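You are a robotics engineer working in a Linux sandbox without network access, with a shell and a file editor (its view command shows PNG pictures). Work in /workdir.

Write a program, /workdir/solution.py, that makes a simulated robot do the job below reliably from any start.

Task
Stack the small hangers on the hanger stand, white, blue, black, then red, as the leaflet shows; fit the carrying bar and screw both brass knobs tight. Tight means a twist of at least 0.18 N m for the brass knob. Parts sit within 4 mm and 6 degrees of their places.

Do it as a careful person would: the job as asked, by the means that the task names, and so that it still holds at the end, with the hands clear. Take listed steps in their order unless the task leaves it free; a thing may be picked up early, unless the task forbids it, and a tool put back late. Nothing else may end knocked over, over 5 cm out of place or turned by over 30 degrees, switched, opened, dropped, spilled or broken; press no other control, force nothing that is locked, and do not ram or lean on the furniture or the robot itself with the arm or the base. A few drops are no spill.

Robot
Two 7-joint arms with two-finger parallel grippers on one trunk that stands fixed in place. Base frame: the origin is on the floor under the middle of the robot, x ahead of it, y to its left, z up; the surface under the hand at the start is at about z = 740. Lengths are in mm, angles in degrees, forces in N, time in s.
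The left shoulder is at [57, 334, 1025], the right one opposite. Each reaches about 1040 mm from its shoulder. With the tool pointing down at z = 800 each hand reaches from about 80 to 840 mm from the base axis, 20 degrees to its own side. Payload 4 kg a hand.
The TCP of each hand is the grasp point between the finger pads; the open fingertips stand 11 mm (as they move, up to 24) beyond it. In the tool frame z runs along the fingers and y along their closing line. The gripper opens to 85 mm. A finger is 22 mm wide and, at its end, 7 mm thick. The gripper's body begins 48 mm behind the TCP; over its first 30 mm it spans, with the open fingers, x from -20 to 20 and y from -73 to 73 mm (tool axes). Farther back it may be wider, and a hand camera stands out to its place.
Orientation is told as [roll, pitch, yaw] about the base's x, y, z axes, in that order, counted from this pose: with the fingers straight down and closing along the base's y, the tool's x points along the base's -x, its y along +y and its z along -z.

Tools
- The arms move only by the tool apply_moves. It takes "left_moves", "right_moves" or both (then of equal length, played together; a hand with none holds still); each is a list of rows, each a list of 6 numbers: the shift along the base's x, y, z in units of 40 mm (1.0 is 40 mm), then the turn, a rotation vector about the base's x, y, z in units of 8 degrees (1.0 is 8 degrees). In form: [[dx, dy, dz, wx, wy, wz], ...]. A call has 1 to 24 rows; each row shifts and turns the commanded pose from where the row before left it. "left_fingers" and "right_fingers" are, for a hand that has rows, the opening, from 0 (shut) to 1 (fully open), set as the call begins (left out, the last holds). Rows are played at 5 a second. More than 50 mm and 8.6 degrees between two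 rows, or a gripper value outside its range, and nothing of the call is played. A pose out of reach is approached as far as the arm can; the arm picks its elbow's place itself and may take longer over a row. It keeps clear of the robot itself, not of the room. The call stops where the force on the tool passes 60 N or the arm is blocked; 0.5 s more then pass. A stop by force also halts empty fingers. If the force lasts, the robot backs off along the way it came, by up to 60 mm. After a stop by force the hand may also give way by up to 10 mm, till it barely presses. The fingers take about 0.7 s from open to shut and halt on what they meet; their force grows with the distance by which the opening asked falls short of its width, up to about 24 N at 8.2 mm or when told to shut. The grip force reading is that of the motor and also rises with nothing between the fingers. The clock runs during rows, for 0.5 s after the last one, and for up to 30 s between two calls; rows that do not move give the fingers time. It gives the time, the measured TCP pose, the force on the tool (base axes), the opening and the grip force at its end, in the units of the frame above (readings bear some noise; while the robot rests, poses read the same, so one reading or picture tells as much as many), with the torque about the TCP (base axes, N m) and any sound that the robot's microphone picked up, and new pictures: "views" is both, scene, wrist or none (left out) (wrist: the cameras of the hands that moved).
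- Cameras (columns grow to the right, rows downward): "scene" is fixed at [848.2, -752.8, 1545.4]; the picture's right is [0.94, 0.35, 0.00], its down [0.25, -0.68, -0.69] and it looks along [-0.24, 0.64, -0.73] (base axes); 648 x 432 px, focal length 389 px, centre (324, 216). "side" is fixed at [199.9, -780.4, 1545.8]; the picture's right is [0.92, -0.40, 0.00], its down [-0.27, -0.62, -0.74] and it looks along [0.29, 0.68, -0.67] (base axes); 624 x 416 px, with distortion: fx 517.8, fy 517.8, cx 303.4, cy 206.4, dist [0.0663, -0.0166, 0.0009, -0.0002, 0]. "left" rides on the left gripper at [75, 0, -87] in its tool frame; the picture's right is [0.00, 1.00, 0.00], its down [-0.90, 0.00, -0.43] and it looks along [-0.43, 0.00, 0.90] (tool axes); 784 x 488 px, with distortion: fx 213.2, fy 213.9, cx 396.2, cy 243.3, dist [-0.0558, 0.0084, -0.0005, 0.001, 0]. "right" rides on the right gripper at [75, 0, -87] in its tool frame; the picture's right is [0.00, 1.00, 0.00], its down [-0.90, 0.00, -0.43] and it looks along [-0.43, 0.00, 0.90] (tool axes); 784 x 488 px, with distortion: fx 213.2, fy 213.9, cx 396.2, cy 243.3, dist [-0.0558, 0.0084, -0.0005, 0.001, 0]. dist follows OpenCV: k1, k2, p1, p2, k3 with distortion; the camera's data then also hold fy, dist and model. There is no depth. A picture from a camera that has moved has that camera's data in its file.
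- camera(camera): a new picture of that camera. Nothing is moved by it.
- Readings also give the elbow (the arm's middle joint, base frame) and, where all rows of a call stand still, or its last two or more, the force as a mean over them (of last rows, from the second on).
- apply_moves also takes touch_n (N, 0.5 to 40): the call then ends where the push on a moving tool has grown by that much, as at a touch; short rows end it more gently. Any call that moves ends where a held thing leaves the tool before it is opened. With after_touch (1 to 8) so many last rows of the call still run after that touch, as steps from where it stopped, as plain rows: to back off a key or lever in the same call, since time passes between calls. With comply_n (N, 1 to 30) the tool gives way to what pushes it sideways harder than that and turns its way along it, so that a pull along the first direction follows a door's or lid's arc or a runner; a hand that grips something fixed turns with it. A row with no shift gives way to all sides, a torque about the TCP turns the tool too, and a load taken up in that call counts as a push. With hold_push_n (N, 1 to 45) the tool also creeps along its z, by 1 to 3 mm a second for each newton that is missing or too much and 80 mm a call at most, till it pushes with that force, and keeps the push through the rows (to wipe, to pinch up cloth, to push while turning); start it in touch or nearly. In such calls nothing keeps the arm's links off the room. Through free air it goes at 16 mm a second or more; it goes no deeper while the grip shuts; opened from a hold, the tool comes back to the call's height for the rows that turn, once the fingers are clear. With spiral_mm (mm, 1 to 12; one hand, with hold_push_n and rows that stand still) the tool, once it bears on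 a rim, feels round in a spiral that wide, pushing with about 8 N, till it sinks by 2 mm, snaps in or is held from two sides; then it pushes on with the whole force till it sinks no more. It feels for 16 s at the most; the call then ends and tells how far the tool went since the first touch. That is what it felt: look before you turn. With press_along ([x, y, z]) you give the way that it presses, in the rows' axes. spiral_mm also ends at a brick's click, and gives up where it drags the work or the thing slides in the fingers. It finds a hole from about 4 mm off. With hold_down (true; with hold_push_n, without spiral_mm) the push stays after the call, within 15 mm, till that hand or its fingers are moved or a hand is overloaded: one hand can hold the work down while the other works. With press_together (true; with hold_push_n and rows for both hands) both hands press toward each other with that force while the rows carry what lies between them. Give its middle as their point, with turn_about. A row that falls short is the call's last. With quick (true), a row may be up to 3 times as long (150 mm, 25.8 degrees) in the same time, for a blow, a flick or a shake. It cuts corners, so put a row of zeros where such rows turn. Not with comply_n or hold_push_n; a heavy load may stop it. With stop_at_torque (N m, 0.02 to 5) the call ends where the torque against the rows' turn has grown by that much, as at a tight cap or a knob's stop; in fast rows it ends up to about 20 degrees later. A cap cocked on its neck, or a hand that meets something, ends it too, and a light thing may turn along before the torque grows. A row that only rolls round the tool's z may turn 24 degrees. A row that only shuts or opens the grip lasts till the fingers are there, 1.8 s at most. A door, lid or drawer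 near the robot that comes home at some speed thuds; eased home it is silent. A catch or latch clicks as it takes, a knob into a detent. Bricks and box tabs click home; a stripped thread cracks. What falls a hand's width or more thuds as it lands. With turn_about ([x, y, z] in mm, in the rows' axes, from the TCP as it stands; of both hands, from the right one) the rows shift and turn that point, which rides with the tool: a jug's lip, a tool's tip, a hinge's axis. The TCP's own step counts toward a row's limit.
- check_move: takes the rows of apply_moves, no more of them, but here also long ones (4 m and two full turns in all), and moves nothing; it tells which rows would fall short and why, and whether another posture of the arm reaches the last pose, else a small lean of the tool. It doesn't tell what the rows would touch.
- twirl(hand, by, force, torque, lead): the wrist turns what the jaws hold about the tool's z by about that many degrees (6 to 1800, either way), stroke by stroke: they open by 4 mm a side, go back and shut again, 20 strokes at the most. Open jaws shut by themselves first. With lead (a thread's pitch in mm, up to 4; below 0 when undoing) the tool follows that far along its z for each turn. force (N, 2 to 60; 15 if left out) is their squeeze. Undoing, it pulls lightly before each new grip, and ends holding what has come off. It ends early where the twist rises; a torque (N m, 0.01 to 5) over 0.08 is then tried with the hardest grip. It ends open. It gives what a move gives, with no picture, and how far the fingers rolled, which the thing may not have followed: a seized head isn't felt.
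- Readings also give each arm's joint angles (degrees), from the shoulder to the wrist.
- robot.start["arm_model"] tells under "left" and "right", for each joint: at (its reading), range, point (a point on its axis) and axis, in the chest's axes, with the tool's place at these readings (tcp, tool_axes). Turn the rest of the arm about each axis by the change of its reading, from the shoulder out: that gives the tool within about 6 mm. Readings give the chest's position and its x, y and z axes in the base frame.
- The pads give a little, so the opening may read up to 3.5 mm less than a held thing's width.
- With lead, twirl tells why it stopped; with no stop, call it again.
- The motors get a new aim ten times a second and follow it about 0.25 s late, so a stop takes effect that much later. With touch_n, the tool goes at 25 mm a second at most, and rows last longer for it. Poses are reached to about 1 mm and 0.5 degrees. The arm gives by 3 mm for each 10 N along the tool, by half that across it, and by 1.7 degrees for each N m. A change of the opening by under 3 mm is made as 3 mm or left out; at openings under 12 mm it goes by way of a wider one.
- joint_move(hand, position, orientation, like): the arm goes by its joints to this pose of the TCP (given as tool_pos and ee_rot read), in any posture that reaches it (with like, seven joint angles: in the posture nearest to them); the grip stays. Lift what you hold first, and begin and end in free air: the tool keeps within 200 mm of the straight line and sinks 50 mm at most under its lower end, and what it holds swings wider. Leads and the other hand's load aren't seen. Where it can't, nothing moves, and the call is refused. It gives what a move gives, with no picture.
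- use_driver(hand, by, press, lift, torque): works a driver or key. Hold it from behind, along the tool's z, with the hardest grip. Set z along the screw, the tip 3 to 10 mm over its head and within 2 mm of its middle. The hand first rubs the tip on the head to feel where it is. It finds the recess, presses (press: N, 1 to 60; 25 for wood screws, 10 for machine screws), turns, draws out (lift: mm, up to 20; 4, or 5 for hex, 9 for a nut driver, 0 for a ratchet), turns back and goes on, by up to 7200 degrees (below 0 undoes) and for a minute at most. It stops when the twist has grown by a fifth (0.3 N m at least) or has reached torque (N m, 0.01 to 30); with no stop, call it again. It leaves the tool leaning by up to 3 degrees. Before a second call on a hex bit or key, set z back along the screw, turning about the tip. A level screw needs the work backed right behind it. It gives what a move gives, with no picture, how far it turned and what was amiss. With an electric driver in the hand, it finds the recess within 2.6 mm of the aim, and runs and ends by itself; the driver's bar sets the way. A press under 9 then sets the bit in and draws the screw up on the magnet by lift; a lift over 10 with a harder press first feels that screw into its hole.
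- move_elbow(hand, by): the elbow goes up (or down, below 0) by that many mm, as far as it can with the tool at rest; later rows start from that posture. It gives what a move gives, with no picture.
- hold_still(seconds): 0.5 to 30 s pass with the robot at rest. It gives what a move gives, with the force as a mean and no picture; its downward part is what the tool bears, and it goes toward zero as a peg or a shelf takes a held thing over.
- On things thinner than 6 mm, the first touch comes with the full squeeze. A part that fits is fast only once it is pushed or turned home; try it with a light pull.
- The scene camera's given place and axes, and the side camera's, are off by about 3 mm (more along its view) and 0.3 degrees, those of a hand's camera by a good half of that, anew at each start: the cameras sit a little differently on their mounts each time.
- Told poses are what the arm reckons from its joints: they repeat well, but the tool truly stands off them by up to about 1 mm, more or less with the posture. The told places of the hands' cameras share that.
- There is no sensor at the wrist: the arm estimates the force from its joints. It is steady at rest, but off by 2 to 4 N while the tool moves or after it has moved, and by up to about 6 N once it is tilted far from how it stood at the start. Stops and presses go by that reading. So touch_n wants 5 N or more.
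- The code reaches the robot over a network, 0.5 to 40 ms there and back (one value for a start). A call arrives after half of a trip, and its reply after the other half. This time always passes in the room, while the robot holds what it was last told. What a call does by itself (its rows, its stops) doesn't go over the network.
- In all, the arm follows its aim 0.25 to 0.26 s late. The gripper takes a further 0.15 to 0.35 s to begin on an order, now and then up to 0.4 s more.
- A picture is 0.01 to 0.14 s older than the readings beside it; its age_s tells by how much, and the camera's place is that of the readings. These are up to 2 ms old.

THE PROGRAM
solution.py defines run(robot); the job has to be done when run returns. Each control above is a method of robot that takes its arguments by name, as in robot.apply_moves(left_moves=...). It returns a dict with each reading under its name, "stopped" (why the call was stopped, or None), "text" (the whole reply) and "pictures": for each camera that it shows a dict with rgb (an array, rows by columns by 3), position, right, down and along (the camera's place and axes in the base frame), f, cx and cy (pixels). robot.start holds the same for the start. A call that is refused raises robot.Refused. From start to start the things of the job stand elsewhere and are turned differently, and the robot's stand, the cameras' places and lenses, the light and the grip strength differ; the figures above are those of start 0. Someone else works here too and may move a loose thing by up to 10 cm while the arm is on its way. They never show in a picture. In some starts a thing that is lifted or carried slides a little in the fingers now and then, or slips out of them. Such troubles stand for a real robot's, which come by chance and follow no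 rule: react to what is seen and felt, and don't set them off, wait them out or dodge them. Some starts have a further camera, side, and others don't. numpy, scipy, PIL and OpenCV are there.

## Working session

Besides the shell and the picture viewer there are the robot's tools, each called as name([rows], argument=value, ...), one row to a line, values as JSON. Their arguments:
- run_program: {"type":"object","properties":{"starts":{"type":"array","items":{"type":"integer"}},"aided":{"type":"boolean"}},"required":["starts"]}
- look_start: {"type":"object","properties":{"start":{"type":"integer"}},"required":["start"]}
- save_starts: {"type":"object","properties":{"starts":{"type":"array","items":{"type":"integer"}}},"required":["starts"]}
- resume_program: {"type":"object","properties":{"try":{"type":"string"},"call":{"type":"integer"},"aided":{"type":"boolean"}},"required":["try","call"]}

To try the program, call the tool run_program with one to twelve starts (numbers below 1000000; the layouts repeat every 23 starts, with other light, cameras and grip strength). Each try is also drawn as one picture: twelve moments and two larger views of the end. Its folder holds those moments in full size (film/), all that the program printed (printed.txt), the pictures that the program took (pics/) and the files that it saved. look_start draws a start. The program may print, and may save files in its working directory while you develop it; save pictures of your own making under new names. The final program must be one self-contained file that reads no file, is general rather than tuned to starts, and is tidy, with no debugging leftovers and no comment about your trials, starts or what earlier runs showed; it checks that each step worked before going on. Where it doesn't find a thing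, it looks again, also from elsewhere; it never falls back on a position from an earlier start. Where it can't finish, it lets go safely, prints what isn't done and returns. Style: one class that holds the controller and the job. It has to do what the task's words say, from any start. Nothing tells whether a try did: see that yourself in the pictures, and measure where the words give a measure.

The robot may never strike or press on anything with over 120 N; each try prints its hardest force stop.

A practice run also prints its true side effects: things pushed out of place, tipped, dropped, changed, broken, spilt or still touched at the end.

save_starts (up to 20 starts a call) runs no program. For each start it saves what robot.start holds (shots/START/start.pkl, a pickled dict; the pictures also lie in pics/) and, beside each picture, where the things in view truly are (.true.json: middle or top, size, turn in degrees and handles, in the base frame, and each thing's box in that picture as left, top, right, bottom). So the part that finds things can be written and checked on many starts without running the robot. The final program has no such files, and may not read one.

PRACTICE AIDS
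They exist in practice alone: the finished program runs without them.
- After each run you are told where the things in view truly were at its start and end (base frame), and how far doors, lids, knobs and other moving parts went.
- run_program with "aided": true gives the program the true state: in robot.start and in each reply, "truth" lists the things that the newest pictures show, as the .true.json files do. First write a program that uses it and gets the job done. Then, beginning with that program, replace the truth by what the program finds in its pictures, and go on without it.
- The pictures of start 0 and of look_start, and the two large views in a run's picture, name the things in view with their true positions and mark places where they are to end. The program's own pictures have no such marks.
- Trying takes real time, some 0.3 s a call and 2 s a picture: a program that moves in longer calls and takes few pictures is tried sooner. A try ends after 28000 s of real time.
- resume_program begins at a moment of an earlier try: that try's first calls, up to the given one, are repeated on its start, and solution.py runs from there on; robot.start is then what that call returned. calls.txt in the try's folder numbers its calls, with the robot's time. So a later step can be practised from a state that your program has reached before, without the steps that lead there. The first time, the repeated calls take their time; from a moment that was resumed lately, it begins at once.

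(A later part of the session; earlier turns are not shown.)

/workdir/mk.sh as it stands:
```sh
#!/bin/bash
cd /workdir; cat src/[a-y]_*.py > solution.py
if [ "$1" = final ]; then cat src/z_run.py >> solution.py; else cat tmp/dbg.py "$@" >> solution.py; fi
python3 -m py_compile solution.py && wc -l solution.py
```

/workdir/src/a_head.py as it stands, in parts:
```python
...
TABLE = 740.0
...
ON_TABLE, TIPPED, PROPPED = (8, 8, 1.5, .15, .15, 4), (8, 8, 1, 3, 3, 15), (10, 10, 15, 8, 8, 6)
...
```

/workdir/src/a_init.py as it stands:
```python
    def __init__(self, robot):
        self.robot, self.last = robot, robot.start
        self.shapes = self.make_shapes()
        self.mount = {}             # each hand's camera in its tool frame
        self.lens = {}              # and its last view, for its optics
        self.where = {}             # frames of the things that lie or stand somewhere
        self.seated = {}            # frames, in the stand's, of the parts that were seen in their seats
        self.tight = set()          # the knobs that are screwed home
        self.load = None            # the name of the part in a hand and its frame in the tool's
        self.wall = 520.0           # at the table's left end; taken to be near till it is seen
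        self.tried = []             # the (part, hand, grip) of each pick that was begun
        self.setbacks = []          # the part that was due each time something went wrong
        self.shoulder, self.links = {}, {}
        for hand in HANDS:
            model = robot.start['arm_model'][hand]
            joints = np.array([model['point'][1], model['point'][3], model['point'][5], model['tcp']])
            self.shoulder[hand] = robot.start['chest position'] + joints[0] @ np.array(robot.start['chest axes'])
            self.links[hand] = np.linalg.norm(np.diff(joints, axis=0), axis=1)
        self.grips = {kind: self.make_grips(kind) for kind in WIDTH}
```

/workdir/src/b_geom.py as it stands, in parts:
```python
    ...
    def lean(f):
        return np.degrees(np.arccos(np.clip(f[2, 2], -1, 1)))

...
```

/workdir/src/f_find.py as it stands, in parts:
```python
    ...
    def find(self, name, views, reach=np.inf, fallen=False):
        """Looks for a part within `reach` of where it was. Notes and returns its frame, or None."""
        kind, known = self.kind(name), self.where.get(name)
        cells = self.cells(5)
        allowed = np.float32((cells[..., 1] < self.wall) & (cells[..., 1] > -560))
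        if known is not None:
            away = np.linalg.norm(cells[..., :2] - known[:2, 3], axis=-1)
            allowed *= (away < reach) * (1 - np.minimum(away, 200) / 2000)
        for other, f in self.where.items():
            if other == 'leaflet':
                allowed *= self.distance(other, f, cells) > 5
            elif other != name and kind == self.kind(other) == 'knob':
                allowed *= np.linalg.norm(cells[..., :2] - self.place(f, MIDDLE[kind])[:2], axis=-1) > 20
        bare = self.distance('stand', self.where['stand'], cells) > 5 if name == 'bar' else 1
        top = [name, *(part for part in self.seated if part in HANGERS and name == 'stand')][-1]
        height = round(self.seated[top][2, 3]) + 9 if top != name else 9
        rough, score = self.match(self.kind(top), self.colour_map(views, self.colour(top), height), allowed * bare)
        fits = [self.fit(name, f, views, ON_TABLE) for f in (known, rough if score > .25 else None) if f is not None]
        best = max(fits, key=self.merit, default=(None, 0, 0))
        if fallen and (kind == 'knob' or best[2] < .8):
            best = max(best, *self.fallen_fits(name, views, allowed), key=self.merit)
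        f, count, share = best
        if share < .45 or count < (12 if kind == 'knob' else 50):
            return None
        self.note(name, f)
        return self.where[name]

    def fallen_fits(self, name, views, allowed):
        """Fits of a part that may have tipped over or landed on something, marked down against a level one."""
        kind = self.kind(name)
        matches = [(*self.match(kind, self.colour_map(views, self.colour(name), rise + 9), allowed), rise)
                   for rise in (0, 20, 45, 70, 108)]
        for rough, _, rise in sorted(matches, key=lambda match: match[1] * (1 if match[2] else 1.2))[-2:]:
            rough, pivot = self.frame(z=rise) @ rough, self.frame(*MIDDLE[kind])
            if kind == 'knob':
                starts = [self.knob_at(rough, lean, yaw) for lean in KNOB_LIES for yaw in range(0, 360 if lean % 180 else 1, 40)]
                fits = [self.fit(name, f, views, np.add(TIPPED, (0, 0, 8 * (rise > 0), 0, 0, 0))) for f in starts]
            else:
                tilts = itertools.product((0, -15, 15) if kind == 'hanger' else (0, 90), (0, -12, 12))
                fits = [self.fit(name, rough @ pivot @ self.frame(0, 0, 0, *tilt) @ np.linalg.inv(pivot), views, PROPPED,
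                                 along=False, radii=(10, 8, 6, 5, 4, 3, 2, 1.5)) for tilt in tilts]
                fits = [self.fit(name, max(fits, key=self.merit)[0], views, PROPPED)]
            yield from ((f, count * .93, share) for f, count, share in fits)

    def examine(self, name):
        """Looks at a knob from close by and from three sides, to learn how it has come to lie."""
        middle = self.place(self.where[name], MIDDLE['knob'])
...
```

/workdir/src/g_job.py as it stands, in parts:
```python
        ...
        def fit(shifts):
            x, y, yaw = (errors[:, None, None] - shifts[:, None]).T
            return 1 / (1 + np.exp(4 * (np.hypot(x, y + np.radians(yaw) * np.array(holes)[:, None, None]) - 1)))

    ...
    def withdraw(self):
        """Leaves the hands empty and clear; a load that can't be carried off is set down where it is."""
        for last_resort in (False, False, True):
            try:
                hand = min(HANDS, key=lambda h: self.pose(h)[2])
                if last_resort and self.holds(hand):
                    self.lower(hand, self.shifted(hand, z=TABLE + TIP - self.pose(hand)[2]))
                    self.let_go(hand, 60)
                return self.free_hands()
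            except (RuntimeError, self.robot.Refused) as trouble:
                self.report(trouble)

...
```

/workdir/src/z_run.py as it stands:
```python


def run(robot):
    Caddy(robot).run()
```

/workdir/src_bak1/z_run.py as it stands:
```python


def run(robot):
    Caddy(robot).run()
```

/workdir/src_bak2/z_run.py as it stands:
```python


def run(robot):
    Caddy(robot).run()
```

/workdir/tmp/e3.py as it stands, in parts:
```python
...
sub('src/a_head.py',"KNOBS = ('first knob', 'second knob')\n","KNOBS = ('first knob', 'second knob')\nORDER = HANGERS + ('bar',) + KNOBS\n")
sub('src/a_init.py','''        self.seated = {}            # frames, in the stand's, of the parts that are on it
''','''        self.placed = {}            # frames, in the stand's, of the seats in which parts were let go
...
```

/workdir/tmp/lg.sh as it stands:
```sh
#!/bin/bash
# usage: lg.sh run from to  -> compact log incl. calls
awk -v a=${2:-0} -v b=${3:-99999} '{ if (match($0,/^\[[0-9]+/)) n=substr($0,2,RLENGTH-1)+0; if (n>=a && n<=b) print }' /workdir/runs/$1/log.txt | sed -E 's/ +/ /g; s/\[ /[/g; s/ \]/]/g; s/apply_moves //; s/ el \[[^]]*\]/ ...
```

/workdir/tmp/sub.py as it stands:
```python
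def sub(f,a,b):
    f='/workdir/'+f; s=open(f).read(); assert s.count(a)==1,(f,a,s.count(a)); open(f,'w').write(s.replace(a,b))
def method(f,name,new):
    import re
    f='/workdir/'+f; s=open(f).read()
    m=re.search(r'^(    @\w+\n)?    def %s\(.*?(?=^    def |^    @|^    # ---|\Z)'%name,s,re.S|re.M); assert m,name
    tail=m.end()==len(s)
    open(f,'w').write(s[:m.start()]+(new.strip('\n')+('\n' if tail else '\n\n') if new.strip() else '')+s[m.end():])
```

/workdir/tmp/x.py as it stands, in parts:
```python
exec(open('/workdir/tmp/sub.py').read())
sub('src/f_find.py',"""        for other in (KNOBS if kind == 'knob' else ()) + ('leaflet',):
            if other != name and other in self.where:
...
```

```bash
cd /workdir; grep -n "black" runs/027_start8/log.txt | sed -E 's/ +/ /g' | cut -c1-170 | awk 'NR>4 && NR<42'
```

```text
333:[145 t285] PICK black left [ -45. 48.6 25.5 0. 0. -156. ]
338:[148 t290] fit find black [34] [ 444.3 452.3 740.6 0. 0. -102.3] d [ 0.2 -0.8 0.6 0. 0. -0. ] n387 sh0.81 err [0.4 0.5 0.7] -0.3 tilt 0
339:[148 t290] fit find black [34] [ 444.3 452.3 740.6 0. 0. -102.3] d [ 1. -1.6 0.6 0. 0. -0.3] n386 sh0.81 err [0.4 0.5 0.7] -0.3 tilt 0
348:[154 t299] fit measure_load black [35] [ 444.2 452. 785.2 0. 0.1 -102.4] d [ 0.8 0. 0.7 0.3 -0.3 0.2] n444 sh0.88 err [0.3 0. 0.2] -0.4 tilt 0
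352:[155 t302] INJECT black [473.6 352.7 847.2 0. -0. -82.3]
355:[157 t306] TROUBLE inj black ['install', 'mount_flat', 'thread_on', 'aim', 'travel', 'follow', 'move']
389:[181 t349] fit find black [36, 37, 38, 39] [491.8 287.4 736.2 0. -0. -78.5] d [-2.2 1.3 -3.8 0. -0. -0.5] n319 sh0.56 err [ 2.1 2.5 -3.8] -0.5 tilt 0
395:[181 t349] fit fallen_fits black [36, 37, 38, 39] [491.3 289.9 728.3 2.4 2.4 -78.1] d [ -6.4 7.8 -31.7 2.4 2.4 -0.1] n384 sh0.68 err [ 1.3 5. -9.2] -0.1 tilt 0
396:[181 t349] fit fallen_fits black [36, 37, 38, 39] [491.3 289.8 728.4 2.3 2.2 -78.1] d [-13.8 7.8 -29.5 2.3 14.2 -0.1] n384 sh0.68 err [ 1.3 4.9 -9.2] -0.1 tilt 0
397:[181 t349] fit fallen_fits black [36, 37, 38, 39] [491.3 289.8 728.2 2.4 2.5 -78.1] d [ 1.4 7.8 -32.3 2.5 -9.5 -0.1] n385 sh0.68 err [ 1.3 4.9 -9.3] -0.1 tilt 0
398:[181 t349] fit fallen_fits black [36, 37, 38, 39] [491.3 289.8 728.5 2.2 2.2 -78.1] d [ -6.3 18.3 -38.5 17.2 2.2 0.4] n381 sh0.67 err [ 1.4 4.9 -9.2] -0.1 tilt 0
399:[181 t349] fit fallen_fits black [36, 37, 38, 39] [491.3 289.9 728.5 2.1 2.2 -78.1] d [-13.9 17.8 -36.6 17.6 13.8 3.6] n384 sh0.68 err [ 1.3 5. -9.3] -0.1 tilt 0
400:[181 t349] fit fallen_fits black [36, 37, 38, 39] [491.3 289.8 728.4 2.2 2.3 -78.1] d [ 1.4 18.5 -39.2 17.4 -9.3 -2.6] n383 sh0.68 err [ 1.3 5. -9.3] -0.1 tilt 0
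401:[181 t349] fit fallen_fits black [36, 37, 38, 39] [491.3 289.9 728.2 2.5 2.3 -78.1] d [ -6.4 -0.6 -22.2 -12.5 2.2 -0.7] n385 sh0.68 err [ 1.3 5. -9.2] -0.1 tilt 0
402:[181 t349] fit fallen_fits black [36, 37, 38, 39] [491.3 289.8 728.2 2.5 2.3 -78.1] d [-13.8 -0.1 -20.1 -13. 13.8 -3.9] n384 sh0.68 err [ 1.3 4.9 -9.2] -0.1 tilt 0
403:[181 t349] fit fallen_fits black [36, 37, 38, 39] [491.3 289.8 728. 2.6 2.5 -78.1] d [ 1.5 -0.8 -22.9 -12.6 -9.2 2.4] n385 sh0.68 err [ 1.3 4.9 -9.3] -0.1 tilt 0
404:[181 t349] fit fallen_fits black [36, 37, 38, 39] [491.3 290.1 728. 2.3 2.4 -78.1] d [-0.2 0. -0.2 -0.2 0.1 0. ] n385 sh0.68 err [ 1.3 5.2 -9.5] -0.1 tilt 0
405:[181 t349] fit fallen_fits black [36, 37, 38, 39] [491.3 289.9 728.2 2.3 2.4 -78.1] d [ -4.7 1.3 -11.8 2.3 2.4 -0.1] n384 sh0.68 err [ 1.4 5. -9.3] -0.1 tilt 0
406:[181 t349] fit fallen_fits black [36, 37, 38, 39] [491.3 289.9 728.3 2.3 2.3 -78.1] d [ -8.1 1.3 -10.3 2.3 14.3 -0.1] n383 sh0.68 err [ 1.3 5. -9.3] -0.1 tilt 0
407:[181 t349] fit fallen_fits black [36, 37, 38, 39] [491.3 289.9 728.1 2.3 2.5 -78.1] d [ -1.1 1.3 -12.5 2.4 -9.5 -0.1] n385 sh0.68 err [ 1.3 5. -9.4] -0.1 tilt 0
408:[181 t349] fit fallen_fits black [36, 37, 38, 39] [491.3 289.9 728.4 2.2 2.2 -78.1] d [ -4.7 6.9 -21.1 17.2 2.2 0.5] n383 sh0.68 err [ 1.3 5. -9.3] -0.1 tilt 0
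409:[181 t349] fit fallen_fits black [36, 37, 38, 39] [491.3 289.9 728.3 2.2 2.3 -78.1] d [ -8.1 6.6 -19.8 17.7 13.8 3.6] n385 sh0.68 err [ 1.3 5. -9.3] -0.1 tilt 0
410:[181 t349] fit fallen_fits black [36, 37, 38, 39] [491.3 289.9 728.3 2.2 2.4 -78.1] d [ -1.2 7.1 -21.7 17.4 -9.2 -2.6] n384 sh0.68 err [ 1.3 5.1 -9.4] -0.1 tilt 0
411:[181 t349] fit fallen_fits black [36, 37, 38, 39] [491.3 290. 728. 2.4 2.5 -78.1] d [ -4.8 -1.7 -1.4 -12.6 2.4 -0.7] n385 sh0.68 err [ 1.3 5.1 -9.4] -0.1 tilt 0
412:[181 t349] fit fallen_fits black [36, 37, 38, 39] [491.4 289.8 728.2 2.4 2.3 -78.1] d [ -8. -1.3 0.1 -13.1 13.7 -3.9] n383 sh0.68 err [ 1.4 4.9 -9.2] -0.1 tilt 0
413:[181 t349] fit fallen_fits black [36, 37, 38, 39] [491.3 290. 727.9 2.5 2.6 -78.1] d [ -1.1 -1.9 -2.1 -12.7 -9.1 2.4] n383 sh0.68 err [ 1.3 5. -9.5] -0.1 tilt 0
414:[181 t349] fit fallen_fits black [36, 37, 38, 39] [491.3 290.1 728. 2.3 2.5 -78.1] d [-0.2 -0. -0.4 0.1 0.2 0. ] n385 sh0.68 err [ 1.3 5.2 -9.6] -0.1 tilt 0
421:[181 t349] INSTALL black
422:[181 t349] RELAY black
423:[181 t349] TROUBLE the black cannot be reached ['install', 'fetch', 'relay']
459:[207 t407] fit find black [40, 41, 42, 43] [491.3 287.8 735.6 -0. -0. -78.5] d [-2.7 0.9 -4.4 -0. -0. -0.5] n328 sh0.58 err [ 1.6 2.9 -4.4] -0.5 tilt 0
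465:[207 t407] fit fallen_fits black [40, 41, 42, 43] [490.8 289.9 729.2 1.8 2. -78.1] d [-13. 5.6 -30.8 1.8 2. -0.1] n406 sh0.72 err [ 0.9 5.1 -8.9] -0.1 tilt 0
466:[207 t407] fit fallen_fits black [40, 41, 42, 43] [490.8 289.8 729.4 1.8 1.9 -78.2] d [-20. 5.6 -27.2 1.7 13.9 -0.2] n404 sh0.71 err [ 0.9 4.9 -8.8] -0.2 tilt 0
467:[207 t407] fit fallen_fits black [40, 41, 42, 43] [490.8 289.8 729.2 1.8 2.1 -78.1] d [ -5.2 5.6 -32.7 1.8 -9.9 -0.1] n402 sh0.71 err [ 0.9 5. -8.9] -0.1 tilt 0
468:[207 t407] fit fallen_fits black [40, 41, 42, 43] [490.8 289.9 729.4 1.6 1.9 -78.1] d [-13. 16. -38.3 16.6 1.9 0.4] n401 sh0.71 err [ 0.9 5.1 -8.9] -0.1 tilt 0
469:[207 t407] fit fallen_fits black [40, 41, 42, 43] [490.8 289.9 729.4 1.7 1.8 -78.2] d [-20.2 15.1 -34.9 17.1 13.4 3.5] n404 sh0.72 err [ 0.9 5.1 -8.8] -0.2 tilt 0
470:[207 t407] fit fallen_fits black [40, 41, 42, 43] [490.8 289.9 729.3 1.7 2. -78.1] d [ -5.3 16.5 -40.2 16.9 -9.6 -2.7] n404 sh0.72 err [ 0.9 5.1 -8.9] -0.1 tilt 0
```

```bash
cd /workdir; W=200 tmp/lg.sh 027_start1 495 612 | grep -v "fallen_fits\| match " | awk 'length>0' | head -220 | cut -c1-190
```

```text
[495 t934] . right 9 [506.9 -422.4 810.5 -0.1 -0.2 60.1] F [1.3 1.9 1.2] Tz 0.13 gap 85.2 0.1 q7 -81.7 -109 
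[496 t935] . move_elbow right 0 [507.1 -422.5 810.6 -0.1 -0.2 60.1] F [-0.2 2.4 1.6] Tz -0.01 gap 85.2 0.1 q7 -86.7 -109 
[497 t936] . right 1 [507. -422.4 810.5 0. -0.2 60.2] F [-0.2 2.4 1.6] Tz -0.01 gap 85.2 0.1 q7 -86.6 -108 
[498 t938] . right 9 [573.7 -504.5 810. 0. -0.2 119.9] F [0.4 2.4 1.4] Tz 0.03 gap 85.2 0.1 q7 -34.1 -42 
[499 t939] . right 1 [573.7 -504.4 810.1 0. -0.1 119.8] F [0.4 2.4 1.3] Tz 0.03 gap 85.2 0.0 q7 -34.2 -42 
[499 t939] fit find first knob [95, 96, 97] [570.4 -486.7 744.5 0.1 46.8 -161.8] d [2. 0.6 -0.6 0.5 0. -0.5] n130 sh0.60 err [0.8 -0.2 -0.9] 0.0 tilt 85
[499 t939] fit find first knob [95, 96, 97] [563.3 -488.8 739.9 0. 0. -0.1] d [0.3 0.2 -0.1 0. 0. -0.1] n111 sh0.58 err [1.3 0.2 -2.1] 0.0 tilt 85
[499 t939] PICK first knob right [13.5 0. 29.1 0. 35. 0.]
[500 t945] . right 8 [570.4 -493.8 811.6 0. -17.5 169.2] F [0.7 2.9 2.] Tz -0.04 gap 44.4 0.1 q7 4.7 5 
[501 t947] . right 8 [567.7 -481.8 812.7 0.3 -35.2 -141.4] F [1. 0.5 1.6] Tz -0.11 gap 44.4 0.1 q7 34.8 35 
[502 t949] . right 7 [565.3 -472.5 813.6 0.6 -49.6 -99.6] F [1.8 -0.6 2.] Tz -0.12 gap 44.4 0.1 q7 39.1 39 
[503 t950] . right 1 [565.2 -472.7 813.4 0.5 -49.6 -99.6] F [1.7 -0.6 1.9] Tz -0.11 gap 44.4 0.1 q7 39.1 39 
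[503 t950] fit find first knob [98] [561.5 -502.3 751.9 -1.6 85. 79.1] d [0.3 -1.1 -1.8 0.2 -0. -0.] n62 sh0.75 err [1.2 -2.5 -0.1] 0.0 tilt 85
[503 t950] fit find first knob [98] [562.8 -492.9 739.6 0. -0. -0.] d [-0.2 -3.9 -0.4 0. -0. -0.] n61 sh0.81 err [0.8 -3.9 -2.4] 0.0 tilt 85
[503 t950] EXAMINE first knob
[504 t952] . right 9 [571.5 -476.8 808. -0.3 -0.1 -119.7] F [0.2 1.2 1.5] Tz 0.09 gap 85.2 0.0 q7 60.7 76 
[505 t953] . right 1 [571.5 -476.8 807.7 -0.3 -0.1 -119.7] F [0.2 1.2 1.5] Tz 0.09 gap 85.2 0.0 q7 60.7 76 
[506 t955] . right 8 [553.8 -462.6 808.4 -0.1 0. -170.2] F [1. 2.2 1.9] Tz 0.01 gap 85.2 0.1 q7 18.8 24 
[507 t957] . right 7 [537.1 -450.9 807.5 -0.3 -0.1 146.3] F [1. 1.7 0.6] Tz -0.06 gap 85.2 0.0 q7 -15.9 -20 
[508 t959] . right 7 [522.2 -438.7 807.2 -0.2 -0.1 103.2] F [0.1 2. 0.8] Tz 0.09 gap 85.2 0.0 q7 -50.3 -64 
[509 t960] . right 7 [506.1 -427. 807.5 0.1 -0.1 60.3] F [1.4 0.9 1.6] Tz -0.05 gap 85.2 0.0 q7 -84.3 -108 
[510 t961] . right 1 [506.2 -427.1 807.7 0.1 -0.1 60.3] F [1.4 0.9 1.7] Tz -0.05 gap 85.2 0.1 q7 -84.3 -108 
[511 t964] . right 9 [572.7 -509. 806.9 0.3 -0.2 120.] F [1.2 1.8 2.1] Tz 0.06 gap 85.2 0.1 q7 -32.5 -41 
[512 t964] . right 1 [572.8 -508.9 807.5 0.3 -0.1 119.9] F [1. 1.7 1.8] Tz 0.07 gap 85.2 0.2 q7 -32.5 -42 
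[512 t964] fit find first knob [99, 100, 101] [563. -489. 740.1 0. 0. -0.] d [0.2 3.9 0.1 0. 0. 0.] n105 sh0.54 err [1. -0. -1.9] 0.0 tilt 85
[512 t964] fit find first knob [99, 100, 101] [563. -489. 740.1 0. 0. 0.1] d [0. 0. 0.1 0. 0. 0.1] n105 sh0.54 err [1. 0. -1.9] 0.0 tilt 85
[512 t964] PICK first knob right [13.5 0. 29.1 0. 35. 0.]
[513 t971] . right 8 [570. -496.3 808.9 0.2 -17.8 168.5] F [0.6 1.8 2.8] Tz 0.13 gap 44.4 0.1 q7 5.3 4 
[514 t973] . right 8 [569.2 -483.3 812.2 0.5 -35.5 -143.1] F [2.3 0.9 2.4] Tz -0.16 gap 44.4 0.1 q7 35.0 35 
[515 t975] . right 7 [565.9 -472.3 812.6 0.3 -51. -101.3] F [1.1 0.4 0.5] Tz -0.01 gap 44.4 0.1 q7 39.7 39 
[516 t976] . right 1 [565.9 -472.6 812.7 0.4 -50.9 -101.4] F [1. 0.3 0.6] Tz -0.01 gap 44.4 0.0 q7 39.7 39 
[516 t976] fit find first knob [102] [560.9 -502. 751.6 -3.5 85.8 74.8] d [0.3 -0.5 -1.5 0.6 0. -0.] n54 sh0.66 err [1.1 -2.3 -0.6] 0.0 tilt 85
[516 t976] fit find first knob [102] [562.4 -493.3 739.8 0. -0. -0.2] d [-0.6 -1.3 -0.2 0. -0. -0.2] n54 sh0.72 err [0.4 -4.3 -2.2] 0.0 tilt 85
[516 t976] EXAMINE first knob
[517 t978] . right 9 [571.1 -477.3 807.6 0. -0.1 -119.9] F [0.8 2.2 1.1] Tz 0.07 gap 85.2 0.2 q7 61.5 75 
[518 t979] . right 1 [571.2 -477. 807.4 -0.1 -0.2 -119.9] F [0.8 2.2 1.] Tz 0.07 gap 85.2 0.1 q7 61.5 75 
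[519 t981] . right 8 [552.7 -463.3 806.9 -0.3 0.1 -170.4] F [1.8 1.8 0.8] Tz -0.01 gap 85.2 0.0 q7 20.1 25 
[520 t983] . right 7 [537.6 -451.3 808.2 0. 0. 146.5] F [1. 1.7 1.4] Tz 0.0 gap 85.2 0.1 q7 -14.9 -20 
[521 t985] . right 7 [522. -439. 806.5 0. -0.1 103.4] F [1.3 1.7 2.1] Tz 0.03 gap 85.2 0.0 q7 -49.2 -64 
[522 t987] . right 7 [505.6 -427.4 807.7 0.2 0. 59.9] F [0.4 1.8 1.5] Tz -0.03 gap 85.2 0.0 q7 -83.7 -108 
[523 t987] . right 1 [505.6 -427.5 807.5 0.2 0. 60.] F [0.4 1.8 1.5] Tz -0.02 gap 85.2 0.0 q7 -83.6 -108 
[524 t989] . right 6 [542.2 -473.4 807.8 0.2 -0.2 93.1] F [1.4 2.9 0.7] Tz 0.0 gap 85.2 0.1 q7 -54.8 -71 
[525 t991] . right 5 [572.4 -508.7 807.3 0. 0.1 120.2] F [1.1 2.9 1.9] Tz -0.04 gap 85.2 0.1 q7 -31.3 -41 
[526 t991] . right 1 [572.4 -508.5 807.5 0. 0.1 120.2] F [1.1 2.9 1.8] Tz -0.04 gap 85.2 0.0 q7 -31.3 -41 
[526 t991] fit find first knob [103, 104, 105] [562.8 -488.8 740. -0. 0. -0.3] d [0.4 4.6 0. -0. 0. -0.] n109 sh0.56 err [0.8 0.2 -2.] 0.0 tilt 85
[526 t991] fit find first knob [103, 104, 105] [562.9 -488.7 740. 0. 0. -0.] d [-0.1 0.3 0. 0. 0. -0.] n109 sh0.56 err [0.9 0.3 -2.] 0.0 tilt 85
[526 t991] PICK first knob right [13.5 0. 29.1 0. 35. 0.]
[527 t998] . right 8 [570.6 -496.5 809.9 0.1 -17.2 168.4] F [0.6 1.8 2.9] Tz -0.02 gap 44.4 0.0 q7 5.9 4 
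[528 t1000] . right 8 [568.3 -483.9 811.3 -0.1 -34.3 -143.3] F [3. 0.4 1.6] Tz -0.26 gap 44.4 0.1 q7 35.6 35 
[529 t1002] . right 7 [565.8 -472.1 814. 0.3 -49.5 -101.5] F [1.4 -0.2 1.7] Tz -0.02 gap 44.4 0.1 q7 40.9 40 
[530 t1002] . right 1 [565.8 -472. 813.6 0.2 -49.5 -101.5] F [1.4 -0.2 1.7] Tz -0.02 gap 44.4 0.1 q7 40.9 40 
[530 t1002] fit find first knob [106] [560.4 -500. 751.3 -1.7 84.4 74.4] d [0.7 0.2 0.2 2.3 0. -0.2] n63 sh0.76 err [1.1 -0.4 -0.7] 0.0 tilt 85
[530 t1002] fit find first knob [106] [562.6 -492.4 739.7 0. -0. 0.] d [-0.4 -3.4 -0.3 0. -0. 0.] n57 sh0.75 err [0.6 -3.4 -2.3] 0.0 tilt 85
[531 t1004] . right 3 [567. -473.6 797.3 0.3 -49.4 -104.] F [1.4 0. 1.2] Tz 0.06 gap 44.4 0.0 q7 40.1 39 
[532 t1004] . right 2 [567.4 -473.4 793.5 0.4 -49.4 -104.5] F [1.8 1.3 0.9] Tz -0.13 gap 44.4 0.0 q7 39.9 39 
[532 t1004] LOWER right [567. -473.2 767.5 0.3 -49.4 -104.1]
[533 t1007] . right 8 [566.4 -472.7 767.6 0.3 -49.5 -104.] F [2.5 0.7 0.5] Tz -0.06 gap 44.4 0.0 q7 38.1 37 
[533 t1007] lower -> 0.07591555068643174
[534 t1009] . right 5 [566.5 -472.7 767.8 0.3 -49.5 -104.] F [2.4 0.7 0.7] Tz -0.05 gap 27.6 21.4 q7 38.1 37 
[535 t1011] . right 7 [566.1 -473.7 812.6 0.3 -49.4 -104.] F [1.8 0.6 0.] Tz -0.12 gap 27.6 20.6 q7 41.1 40 
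[536 t1011] . right 1 [566.4 -473.7 812.2 0.3 -49.5 -104.] F [1.8 0.6 0.] Tz -0.13 gap 27.6 20.4 q7 41.1 40 
[536 t1011] fit measure_load first knob [107] [558.9 -504.9 795.5 2. -84.5 -105.8] d [0.2 0.1 -4.1 -0. 0. -0.] n37 sh0.69 err [0.5 -4.3 -1.4] 0.0 tilt 85
[536 t1011] PUT_DOWN right [540. 200. 740. 0. 0. 165.]
[537 t1014] . right 9 [553.1 -356.3 925.4 0.1 -34. -120.6] F [2.2 0.3 1.] Tz -0.16 gap 27.6 20.9 q7 41.0 42 
[538 t1016] . right 9 [527.1 -124.8 924.6 0.2 -3.5 -153.6] F [0.4 1.8 1.7] Tz 0.04 gap 27.6 20.5 q7 -0.1 2 
[539 t1019] . right 8 [503.9 78.6 925.4 0. 23.5 177.4] F [1.4 2. -0.5] Tz 0.1 gap 27.3 20.7 q7 -61.8 -70 
[540 t1021] . right 8 [527. 203.2 818. 0.2 35. 165.] F [1.8 1.3 -0.1] Tz 0.01 gap 27.3 20.7 q7 -86.7 -97 
[541 t1022] . right 1 [526.5 203.3 817.9 0.2 35. 165.1] F [1.5 1.5 0.] Tz 0.0 gap 27.3 20.7 q7 -86.7 -97 
[541 t1022] fit measure_load first knob [108] [538.7 199.9 784.9 0.2 -0.1 165.] d [0.8 -0. 0.6 -0. -0.1 -0.] n50 sh0.97 err [0.7 0.9 -4.1] 0.0 tilt 3
[542 t1023] . right 3 [528.4 202.9 785.2 -0.1 35.1 164.8] F [1. 1.9 -0.3] Tz -0.08 gap 27.3 20.3 q7 -88.5 -100 
[542 t1023] LOWER right [527.7 203.4 772.5 0. 35.1 -195.]
[543 t1024] . right 5 [527. 203.8 772.7 -0.2 35.1 164.8] F [0.4 1.6 0.6] Tz 0.14 gap 27.3 21.1 q7 -89.3 -101 
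[543 t1024] lower -> 0.21738050819044474
[544 t1026] . right 5 [527.1 203.7 772.7 -0.2 35.1 164.8] F [0.4 1.7 1.2] Tz 0.13 gap 44.4 0.1 q7 -89.3 -101 
[545 t1027] . right 3 [526.7 203.3 817.3 -0.3 35. 164.7] F [1. 1.7 0.] Tz 0.0 gap 44.4 0.1 q7 -86.9 -98 
[546 t1028] . right 1 [526.9 203.4 817.3 -0.2 35.1 164.8] F [1.1 1.8 0.1] Tz 0.0 gap 44.4 0.1 q7 -87.0 -98 
[546 t1028] fit find first knob [109] [539.7 199.1 739.7 -0.2 -0. 164.8] d [-0.7 1.3 -0. -0. 0. -0.1] n47 sh0.93 err [0.7 1.1 -0.3] 0.0 tilt 0
[546 t1028] fit find first knob [109] [539.6 199. 740. -0. 0. 0.] d [0.6 1. -0. -0. 0. 0.] n46 sh0.93 err [0.6 1. -0.] 0.0 tilt 0
[546 t1028] EXAMINE first knob
[547 t1030] . right 8 [451.8 -12.4 922.3 -0.1 24.2 166.7] F [1.3 2.3 1.3] Tz -0.01 gap 30.3 0.0 q7 -74.9 -87 
[548 t1032] . right 8 [365.1 -264.5 1007.7 0. 11.2 168.3] F [0.5 3. -0.2] Tz 0.01 gap 30.3 0.0 q7 -35.3 -34 
[549 t1034] . right 8 [289.9 -480. 1080.3 0.2 -0.1 170.1] F [0. 2.4 2.2] Tz 0.05 gap 30.3 0.1 q7 9.1 22 
[550 t1036] . left 7 [418.7 342.2 943.2 0.1 0.1 -144.8] F [0. 2. 1.2] Tz 0.02 gap 85.2 0.1 q7 -15.9 -34 
[551 t1038] . left 7 [547.9 215.4 808.6 0. -0.3 -119.9] F [-1.6 1.3 -1.6] Tz -0.05 gap 85.2 0.1 q7 -42.9 -73 
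[552 t1040] . move_elbow left 0 [547.8 215.6 808.5 0. -0.2 -120.] F [-1. 1.7 0.] Tz -0.01 gap 85.2 0.1 q7 -59.4 -73 
[553 t1041] . left 1 [547.6 215.7 808.4 0. -0.2 -119.9] F [-1. 1.7 0.1] Tz -0.02 gap 85.2 0.0 q7 -59.3 -74 
[554 t1043] . left 8 [536.8 222.5 816.4 0. -5.7 -170.4] F [-1.1 0.5 -1.3] Tz -0.05 gap 85.2 0.0 q7 -17.3 -20 
[555 t1045] . left 7 [528.4 228.5 824.9 0. -10.4 146.4] F [-0.4 1.1 -1.8] Tz -0.01 gap 85.2 0.1 q7 13.5 16 
[556 t1047] . left 7 [518.2 233.9 831.1 0.1 -15.4 103.3] F [-1. 0.4 -1.6] Tz 0.07 gap 85.2 0.1 q7 40.0 47 
[557 t1049] . left 7 [509.8 240. 840. -0.3 -19.8 60.] F [-0.1 1.2 0.] Tz 0.03 gap 85.2 0.0 q7 61.8 72 
[558 t1049] . left 1 [509.8 240. 839.8 -0.3 -19.8 60.1] F [-0.1 1.2 0.] Tz 0.03 gap 85.2 0.0 q7 61.8 72 
[559 t1051] . left 6 [532. 209.3 821.8 0.3 -8.8 93.4] F [-1.7 2.3 0.] Tz 0.13 gap 85.2 0.0 q7 49.3 60 
[560 t1053] . left 5 [549.5 184.4 807.4 -0.5 -0.2 120.1] F [-1. 2.1 0.5] Tz 0.12 gap 85.2 0.0 q7 32.1 42 
[561 t1053] . left 1 [549.5 184.4 807.6 -0.5 -0.2 120.] F [-0.9 2.1 0.4] Tz 0.11 gap 85.2 0.1 q7 32.1 42 
[561 t1053] fit find first knob [110, 111, 112] [539. 198.1 739.4 -0. -0. 164.7] d [0.4 1.1 -0.6 -0. -0. -0.1] n164 sh0.88 err [-0. 0.1 -0.6] 0.0 tilt 0
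[561 t1053] fit find first knob [110, 111, 112] [539. 198.2 739.4 -0. -0. -0.2] d [-0. 0.2 -0.6 -0. -0. -0.2] n161 sh0.87 err [-0. 0.2 -0.6] 0.0 tilt 0
[561 t1053] PICK first knob left [0. 0. 27. 0. 0. 0.]
[562 t1059] . left 8 [543.7 191.6 810.1 0.2 0.1 172.5] F [0.7 0.9 -0.1] Tz 0.05 gap 43.5 0.0 q7 -8.2 -9 
[563 t1061] . left 8 [538.6 197.8 811.4 -0.1 -0.2 -135.5] F [-0.4 1. 1.4] Tz -0.04 gap 43.5 0.0 q7 -48.9 -60 
[564 t1062] . left 1 [538.7 197.8 811.6 -0.1 -0.2 -135.6] F [-0.4 0.9 1.4] Tz -0.03 gap 43.5 0.1 q7 -48.9 -60 
[564 t1062] fit find first knob [113] [539.8 198.9 739.9 -0. -0. 164.5] d [-0.6 -1. -0.1 -0. -0. -0.2] n51 sh0.85 err [0.8 0.9 -0.1] 0.0 tilt 0
[564 t1062] fit find first knob [113] [539.8 198.8 739.9 0. -0. 0.4] d [0.8 0.8 -0.1 0. -0. 0.4] n52 sh0.87 err [0.8 0.8 -0.1] 0.0 tilt 0
[565 t1063] . left 2 [539.7 198.8 797.4 -0.3 0.3 -134.6] F [-0.9 1.6 -0.4] Tz 0.19 gap 43.5 0.1 q7 -49.7 -62 
[566 t1064] . left 2 [540.5 198.8 792.3 0.3 -0.1 -134.6] F [-1.1 1.3 -0.2] Tz 0.13 gap 43.5 0.0 q7 -49.0 -61 
[566 t1064] LOWER left [539.8 198.8 767. 0. 0. -134.6]
[567 t1066] . left 8 [539. 199.2 767.1 -0.3 -0.3 -134.6] F [-0.4 1.1 -0.5] Tz 0.07 gap 43.5 0.0 q7 -48.5 -61 
[567 t1066] lower -> 0.10000000000002274
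[568 t1068] . left 5 [539. 199.3 767.1 -0.3 -0.3 -134.6] F [-0.3 1.2 -0.5] Tz 0.05 gap 27.6 20.6 q7 -48.5 -61 
[569 t1070] . left 7 [539.4 198.8 812.2 -0.2 -0.2 -134.6] F [0.5 1.2 -1.4] Tz 0.04 gap 27.6 20.7 q7 -49.6 -61 
[570 t1071] . left 1 [539.2 198.9 811.7 -0.3 -0.3 -134.6] F [0.6 1.2 -1.3] Tz 0.04 gap 27.6 20.4 q7 -49.6 -61 
[570 t1071] fit measure_load first knob [114] [539.1 198.9 785.6 -0.3 -0.3 -134.6] d [0.1 0. 1. -0. 0. 0.] n48 sh0.90 err [1.1 0.9 0.6] 0.0 tilt 0
[571 t1073] . left 8 [434.6 107.9 878.6 0.1 -0.1 -161.1] F [-1.6 1. -0.4] Tz -0.04 gap 27.6 20.9 q7 -44.3 -50 
[572 t1075] . left 7 [388.4 0.4 902.3 0. -0.1 177.8] F [-1.3 1.1 -1.] Tz -0.04 gap 27.6 20.7 q7 -41.7 -43 
[573 t1076] . left 1 [388.3 0.5 902.5 0.1 -0.1 177.8] F [-1.3 1.1 -0.9] Tz -0.03 gap 27.6 20.8 q7 -41.7 -43 
[573 t1076] fit measure_load first knob [115] [388.2 0.4 876.2 0.1 -0. 177.8] d [0.1 0. -0.2 -0. 0.1 0.] n52 sh0.96 err [1.2 0.4 0.2] 0.0 tilt 0
[573 t1076] fit find_stud stud [115] [427.6 -2.1 848. -0. -0. 177.7] d [-0.4 0.9 -0. -0. -0. -0.] n28 sh0.92 err [0.6 0.7 -0.]
[574 t1077] . left 4 [427.4 -1.2 894.6 0. -0.1 177.8] F [-0.4 2. -1.2] Tz 0.02 gap 27.6 20.9 q7 -38.5 -40 
[575 t1078] . left 2 [427.9 -2.4 890.2 0.1 -0.1 177.8] F [-0.5 1.8 0.4] Tz 0.06 gap 27.6 20.9 q7 -38.5 -40 
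[575 t1078] LOWER left [427.7 -2. 878.3 0. -0.1 -182.3] 1.5
[576 t1080] . left 9 [427.4 -2.1 882.7 0. -0.1 177.7] F [0.7 2.3 0.9] Tz 0.22 gap 27.6 20.7 q7 -38.5 -40 stopped in row 9 (left hand): the force on the tool changed by as much as was asked; 
[576 t1080] lower -> 4.393016168359054
[576 t1080] DROPPED at [-0.4 0.1 -8.4]
[577 t1083] . left 5 [427.4 -2.1 882.7 0. -0.1 177.7] F [0.7 2.3 0.6] Tz 0.23 gap 44.1 0.2 q7 -38.5 -40 
[577 t1083] TIGHTEN left first knob [122. 0. 108. 0. 0. 0.]
[578 t1084] . left 2 [427.7 -2.1 877.4 0. -0.1 177.7] F [-0.9 0.8 -0.1] Tz 0.28 gap 44.1 0.0 q7 -38.5 -40 
[579 t1134] . twirl left 0 [426.8 -2.5 875.4 0.6 0. -2.4] F [0. 1.3 0.4] Tz -0.02 gap 41.7 0.1 q7 112.3 139 720.0 
[579 t1134] TEXT {'stopped': None, 'time': 1133.9, 'fingers rolled': 720.0, 'strokes': 5} ['fingers rolled: 720.0', 'strokes: 5']
[580 t1135] . left 2 [426.8 -2.3 877.2 0.1 0.2 -2.4] F [0. 0.7 -0.8] Tz -0.05 gap 41.7 0.1 q7 112.7 140 
[581 t1197] . twirl left 0 [425.4 -2.8 875.3 -0.3 0. -2.5] F [-0.3 2.4 -0.2] Tz 0.02 gap 41.7 0.0 q7 112.5 140 720.0 
[581 t1197] TEXT {'stopped': None, 'time': 1196.7, 'fingers rolled': 720.0, 'strokes': 5} ['fingers rolled: 720.0', 'strokes: 5']
[582 t1198] . left 2 [425.3 -2.6 877.3 -0.3 0. -2.5] F [-1.4 -0.2 0.5] Tz -0.13 gap 41.7 0.0 q7 112.6 140 
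[583 t1258] . twirl left 0 [425.8 -2.6 875. -0.1 0.1 -3.1] F [-0.4 0.3 -0.6] Tz 0.04 gap 41.7 0.0 q7 112.9 141 720.0 
[583 t1258] TEXT {'stopped': None, 'time': 1257.6, 'fingers rolled': 720.0, 'strokes': 5} ['fingers rolled: 720.0', 'strokes: 5']
[584 t1258] . left 2 [425.5 -2.7 877.4 -0.1 0.1 -3.1] F [-0.2 0.5 -0.9] Tz 0.0 gap 41.7 0.0 q7 113.1 140 
[585 t1324] . twirl left 0 [426. -2.9 878.9 0. -0.1 -62.9] F [-0.2 1.9 -0.5] Tz 0.04 gap 41.7 0.1 q7 164.4 200 601.0 
[585 t1324] TEXT {'stopped': None, 'time': 1323.5, 'fingers rolled': 601.0, 'strokes': 6} ['fingers rolled: 601.0', 'strokes: 6']
[586 t1324] . left 2 [425.9 -2.9 876.8 -0.1 0. -62.9] F [0.2 2.2 0.3] Tz 0.2 gap 41.7 0.1 q7 164.2 200 
[587 t1348] . twirl left 0 [425.8 -2.6 877.1 0. 0. 95.8] F [-0.3 1.9 -0.1] Tz 0.07 gap 41.1 0.0 q7 30.1 41 the twist at the wrist rose to the torque asked for 22.0 
[587 t1348] TEXT {'stopped': 'the twist at the wrist rose to the torque asked for', 'time': 1347.5, 'fingers rolled': 22.0, 'strokes': 2} ['fingers rolled: 22.0', 'strokes: 2', 'stopped: the
[588 t1348] . left 2 [425.8 -2.6 877.1 0. 0. 95.8] F [-0.3 1.9 -0.1] Tz 0.06 gap 41.1 0.1 q7 30.1 41 
[589 t1368] . twirl left 0 [426.3 -3. 877.3 -0.1 0. -33.6] F [-0.5 1.9 -1.2] Tz 0.13 gap 42.3 0.1 q7 139.1 171 180.0 
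[589 t1368] TEXT {'stopped': None, 'time': 1368.0, 'fingers rolled': 180.0, 'strokes': 3} ['fingers rolled: 180.0', 'strokes: 3']
[590 t1369] . left 2 [426.3 -3. 877.4 -0.1 0. -33.6] F [-0.6 1.9 -1.3] Tz 0.14 gap 42.3 0.1 q7 139.1 171 
[591 t1398] . twirl left 0 [427.2 -1.8 878.1 -0.1 -0.3 -32.1] F [-0.1 0.9 1.1] Tz 0.04 gap 41.7 0.1 q7 137.8 170 180.0 
[591 t1398] TEXT {'stopped': None, 'time': 1398.5, 'fingers rolled': 180.0, 'strokes': 4} ['fingers rolled: 180.0', 'strokes: 4']
[592 t1399] . left 2 [426.9 -1.8 876.9 -0.2 0.2 -32.1] F [0.1 1.5 0.4] Tz 0.11 gap 41.7 0.1 q7 138.0 170 
[593 t1429] . twirl left 0 [426.6 -2.1 877.7 -0.2 0.2 -31.4] F [0. 0.8 0.2] Tz 0.04 gap 41.1 0.1 q7 137.5 169 180.0 
[593 t1429] TEXT {'stopped': None, 'time': 1429.0, 'fingers rolled': 180.0, 'strokes': 4} ['fingers rolled: 180.0', 'strokes: 4']
[594 t1430] . left 2 [426.7 -2.2 876.9 -0.2 0.2 -31.4] F [-1.3 1.1 -0.2] Tz 0.07 gap 41.1 0.0 q7 137.4 169 
[595 t1460] . twirl left 0 [425.1 -1.4 877.2 0. 0. -29.8] F [-2.7 2.2 -0.8] Tz 0.11 gap 41.1 0.0 q7 135.8 167 180.0 
[595 t1460] TEXT {'stopped': None, 'time': 1460.0, 'fingers rolled': 180.0, 'strokes': 4} ['fingers rolled: 180.0', 'strokes: 4']
[596 t1461] . left 2 [425.2 -1.5 877.2 0. 0. -29.8] F [-2.7 2.2 -0.8] Tz 0.12 gap 41.1 0.0 q7 135.8 167 
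[597 t1491] . twirl left 0 [425. -1.7 877.7 0. -0.1 -29.1] F [-1.3 1.1 -0.5] Tz 0.07 gap 40.5 0.1 q7 135.2 166 180.0 
[597 t1491] TEXT {'stopped': None, 'time': 1490.6, 'fingers rolled': 180.0, 'strokes': 4} ['fingers rolled: 180.0', 'strokes: 4']
[598 t1492] . left 2 [425. -1.7 877.6 0. -0.1 -29.1] F [-1.3 1.2 -0.5] Tz 0.07 gap 40.5 0.0 q7 135.2 166 
[599 t1521] . twirl left 0 [426.1 -2.3 878.5 0. -0.3 -28.2] F [-1.5 2.8 0.2] Tz -0.04 gap 41.1 0.1 q7 134.4 165 180.0 
[599 t1521] TEXT {'stopped': None, 'time': 1521.2, 'fingers rolled': 180.0, 'strokes': 4} ['fingers rolled: 180.0', 'strokes: 4']
[600 t1522] . left 2 [426.1 -2.3 877.4 -0.1 0.2 -28.2] F [-1.7 1.7 -1.7] Tz 0.08 gap 41.1 0.0 q7 134.7 166 
[601 t1560] . twirl left 0 [425.3 -1.7 877.1 -0.1 -0.1 -26.8] F [-0.7 2.4 0.8] Tz 0.15 gap 41.1 0.0 q7 133.2 164 180.0 
[601 t1560] TEXT {'stopped': None, 'time': 1560.2, 'fingers rolled': 180.0, 'strokes': 5} ['fingers rolled: 180.0', 'strokes: 5']
[602 t1561] . left 2 [425.5 -1.8 878.1 -0.1 -0.1 -26.8] F [0. 2.1 -0.6] Tz 0.03 gap 41.1 0.0 q7 133.3 164 
[603 t1584] . twirl left 0 [425. -1.7 878.6 0.1 -0.2 -27.1] F [-1.1 2.2 -0.6] Tz 0.03 gap 41.1 0.1 q7 133.4 164 180.0 
[603 t1584] TEXT {'stopped': None, 'time': 1584.2, 'fingers rolled': 180.0, 'strokes': 2} ['fingers rolled: 180.0', 'strokes: 2']
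[604 t1585] . left 2 [425. -1.8 877.7 0.1 0.3 -27.1] F [0.2 1.8 0.3] Tz 0.06 gap 41.1 0.0 q7 133.7 164 
[605 t1608] . twirl left 0 [426.2 -2.4 877. 0.1 0.3 -27.] F [-0.8 3.5 0.8] Tz -0.03 gap 41.1 0.1 q7 133.7 164 180.0 
[605 t1608] TEXT {'stopped': None, 'time': 1607.7, 'fingers rolled': 180.0, 'strokes': 2} ['fingers rolled: 180.0', 'strokes: 2']
[606 t1609] . left 2 [426. -2.4 878.1 0.1 -0.2 -27.] F [-0.9 1.4 0.1] Tz 0.03 gap 41.1 0.0 q7 133.4 164 
[607 t1636] . twirl left 0 [425.1 -2.8 879. 0.1 0.1 94.] F [-0.5 2.5 -1.1] Tz 0.0 gap 40.8 0.1 q7 31.7 43 the twist at the wrist rose to the torque asked for 115.0 
[607 t1636] TEXT {'stopped': 'the twist at the wrist rose to the torque asked for', 'time': 1636.3, 'fingers rolled': 115.0, 'strokes': 3} ['fingers rolled: 115.0', 'strokes: 3', 'stopped: t
[608 t1637] . left 3 [425.4 -2.6 924.3 0.1 0.1 94.1] F [-1.2 1.9 -0.2] Tz -0.03 gap 44.1 0.0 q7 32.9 43 
[608 t1637] CONFIRM left first knob [122. 0. 108. 0. 0. 0.]
[609 t1638] . left 1 [425.2 -2.8 923.8 0.1 0.1 94.] F [-1.2 2. 0.] Tz -0.03 gap 44.1 0.2 q7 32.9 43 
[609 t1638] fit find stand [116] [547.2 -5.3 740.4 -0. 0. 178.5] d [2.1 -0.7 0.4 -0. 0. 0.8] n92 sh0.79 err [0.4 -0.3 0.4] -0.5 tilt 0
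[609 t1638] fit find stand [116] [547.1 -5.2 740.5 -0. 0. 178.5] d [-2.1 -0.9 0.5 -0. 0. 1.5] n92 sh0.79 err [0.3 -0.2 0.5] -0.5 tilt 0
[609 t1638] IN_SEAT first knob [122. 0. 108. 0. 0. 0.]
[609 t1638] fit in_seat first knob [116] [424.9 -2. 847. -0. -0. 178.5] d [0.3 -0. -1. -0. -0. -0.] n50 sh0.83 err [-0.1 -0. -1.] 0.0 tilt 0
[609 t1638] in_seat -> True
[609 t1638] INSTALL second knob
[609 t1638] SET_UPRIGHT second knob
[609 t1638] EXAMINE second knob
[610 t1641] . left 9 [469.4 31.9 925.4 0.1 0. 145.2] F [-2.3 2.4 -0.5] Tz 0.09 gap 85.2 0.2 q7 -5.1 -2 
[611 t1643] . left 9 [520.1 72.7 924.7 0. 0. -156.6] F [-1.8 2.9 -0.1] Tz 0.02 gap 85.2 0.0 q7 -49.1 -53 
[612 t1646] . left 9 [550.7 97.8 806.9 -0.2 0. -119.9] F [-2.1 2.4 0.9] Tz 0.15 gap 85.2 0.1 q7 -75.2 -86 
```

```bash
cd /workdir; cp -r src src_bak3; cat > tmp/e1.py <<'EOF'
exec(open('/workdir/tmp/sub.py').read())
sub('src/f_find.py', """                fits = [self.fit(name, max(fits, key=self.merit)[0], views, PROPPED)]
            yield from""", """                fits = [self.fit(name, max(fits, key=self.merit)[0], views, PROPPED)]
                rim = self.shapes[kind]['rim'] @ fits[0][0][2, :2] + fits[0][0][2, 3] - TABLE
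                if rim.min() < -6 or rim.max() < 7:     # it would lie in the table, or on nothing
                    continue
            yield from""")
sub('src/f_find.py', """        best = max(fits, key=self.merit, default=(None, 0, 0))
        if fallen and""", """        best = max(fits, key=self.merit, default=(None, 0, 0))
        if kind == 'knob' and known is not None and self.lean(known) > 20 and fits[0][2] > .6:
            best = fits[0]          # from one side, a knob that has tipped over looks much like an upright one
        if fallen and""")
sub('src/a_init.py', """        self.shoulder, self.links = {}, {}
""", """        self.troubles = (RuntimeError, ValueError, LookupError, robot.Refused)
        self.shoulder, self.links = {}, {}
""")
s=open('/workdir/src/g_job.py').read().replace("except (RuntimeError, self.robot.Refused) as trouble","except self.troubles as trouble"); open('/workdir/src/g_job.py','w').write(s)
EOF
python3 tmp/e1.py; ./mk.sh; cat tmp/off.py; cat tmp/k2.py; awk 'length>125{print FILENAME": "FNR": "length}' src/*.py
```

```text
1459 solution.py
import sys,time; sys.path.insert(0,'/workdir/tmp')
from vis import L
from truth import truth
import glob
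exec(''.join(open(f).read() for f in sorted(glob.glob('/workdir/src/[a-y]_*.py'))))
np.set_printoptions(precision=2,suppress=True,linewidth=170)
def blank():
    c=Caddy.__new__(Caddy); c.shapes=c.make_shapes()
    m=np.eye(4); a=np.arcsin(.430); m[:3]=np.c_[[0,1,0],[-np.cos(a),0,-np.sin(a)],[-np.sin(a),0,np.cos(a)],[75.1,0,-87.5]]
    c.mount={'left':m.copy(),'right':m.copy()}; return c
def true_frames(T):
    F={}
    H=sorted([t for t in T if t['name']=='small hanger'],key=lambda t:(t['centre'][1]>0,t['centre'][0]))
    for t,n in zip(H,('white','red','black','blue')): F[n]=Caddy.frame(*t['centre'][:2],740,yaw=t['yaw'])@Caddy.frame(0,-60.5)
    K=list(KNOBS)
    for t in T:
        f=Caddy.frame(*t['centre'][:2],740,yaw=t['yaw'])
        if t['name']=='hanger stand': F['stand']=f@Caddy.frame(0,-28)
        if t['name']=='carrying bar': F['bar']=f
        if t['name']=='brass knob' and K: F[K.pop(0)]=f
    return F
def asreply(p,h='right'):
    return {'pictures':{h:p},h+'_tool_pos':p['tool'][0],h+'_ee_rot':p['tool'][1],h+'_finger_gap':p['tool'][2]}
def draw(c,view,items,others={},z=1,im=None):
    if im is None:
        im=np.uint8(np.clip(view['rgb']*[170,130,90],0,255))[:,:,::-1].copy(); im[view['free']==0,0]+=60
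        im=cv2.resize(im,None,fx=z,fy=z,interpolation=cv2.INTER_CUBIC)
    for n,f in items.items():
        p,nr,co=c.visible_edges(n,f,view,{k:v for k,v in others.items() if k!=n})
        if not len(p): continue
        uv=c.project(view,c.place(f,p)); o,w=c.edge_offsets(view,uv,nr,co,1.5)
        for q,a,b in zip(uv,o,w):
            cv2.circle(im,tuple(np.int32((q+.5)*z)),0 if z<2 else 1,(0,255,0) if b>.5 and abs(a)<1 else (0,0,255),-1)
    return im
def cal(c,s):
    R=[L(f) for f in (f'/workdir/shots/{s}/start.pkl',f'/workdir/runs/012_start{s}/v1.pkl',f'/workdir/runs/012_start{s}/v2.pkl')]
    for h in HANDS: c.calibrate(h,R)
    return R
def pose(f): return np.r_[f[:3,3],Rotation.from_matrix(f[:3,:3]).as_euler('xyz',degrees=True)]
import sys; A=sys.argv; __name__='x'
exec(open('/workdir/tmp/pv.py').read())
ims=[]
for run,i in [a.split(':') for a in A[1:]]:
    c,v,d=loadv(run,int(i))
    if d['load']: name=d['load'][0]; f=c.measure_load(v,False); f=v['tool']@c.load[1]
    else: name='bar'; f=c.find('bar',[v],130)
    raw=d['reply']['pictures'][d['hand']]['rgb'][:,:,::-1]
    raw=np.uint8(255*(raw/255.)**.6)
    raw=cv2.resize(raw,None,fx=2,fy=2,interpolation=cv2.INTER_CUBIC)
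    im=draw(c,v,{name:f},{},2,raw)
    ims.append(im[:860,670:910])
cv2.imwrite('/workdir/tmp/a.png',np.hstack(ims))
src/b_geom.py: 67: 128
src/c_see.py: 176: 126
src/d_move.py: 130: 127
src/e_plan.py: 90: 127
src/f_find.py: 52: 129
src/f_find.py: 106: 127
src/g_job.py: 316: 126
```

```bash
cd /workdir; sed -i 's/    maxt=4/    maxt=12/' tmp/dbg.py; ./mk.sh
```

```text
1459 solution.py
```

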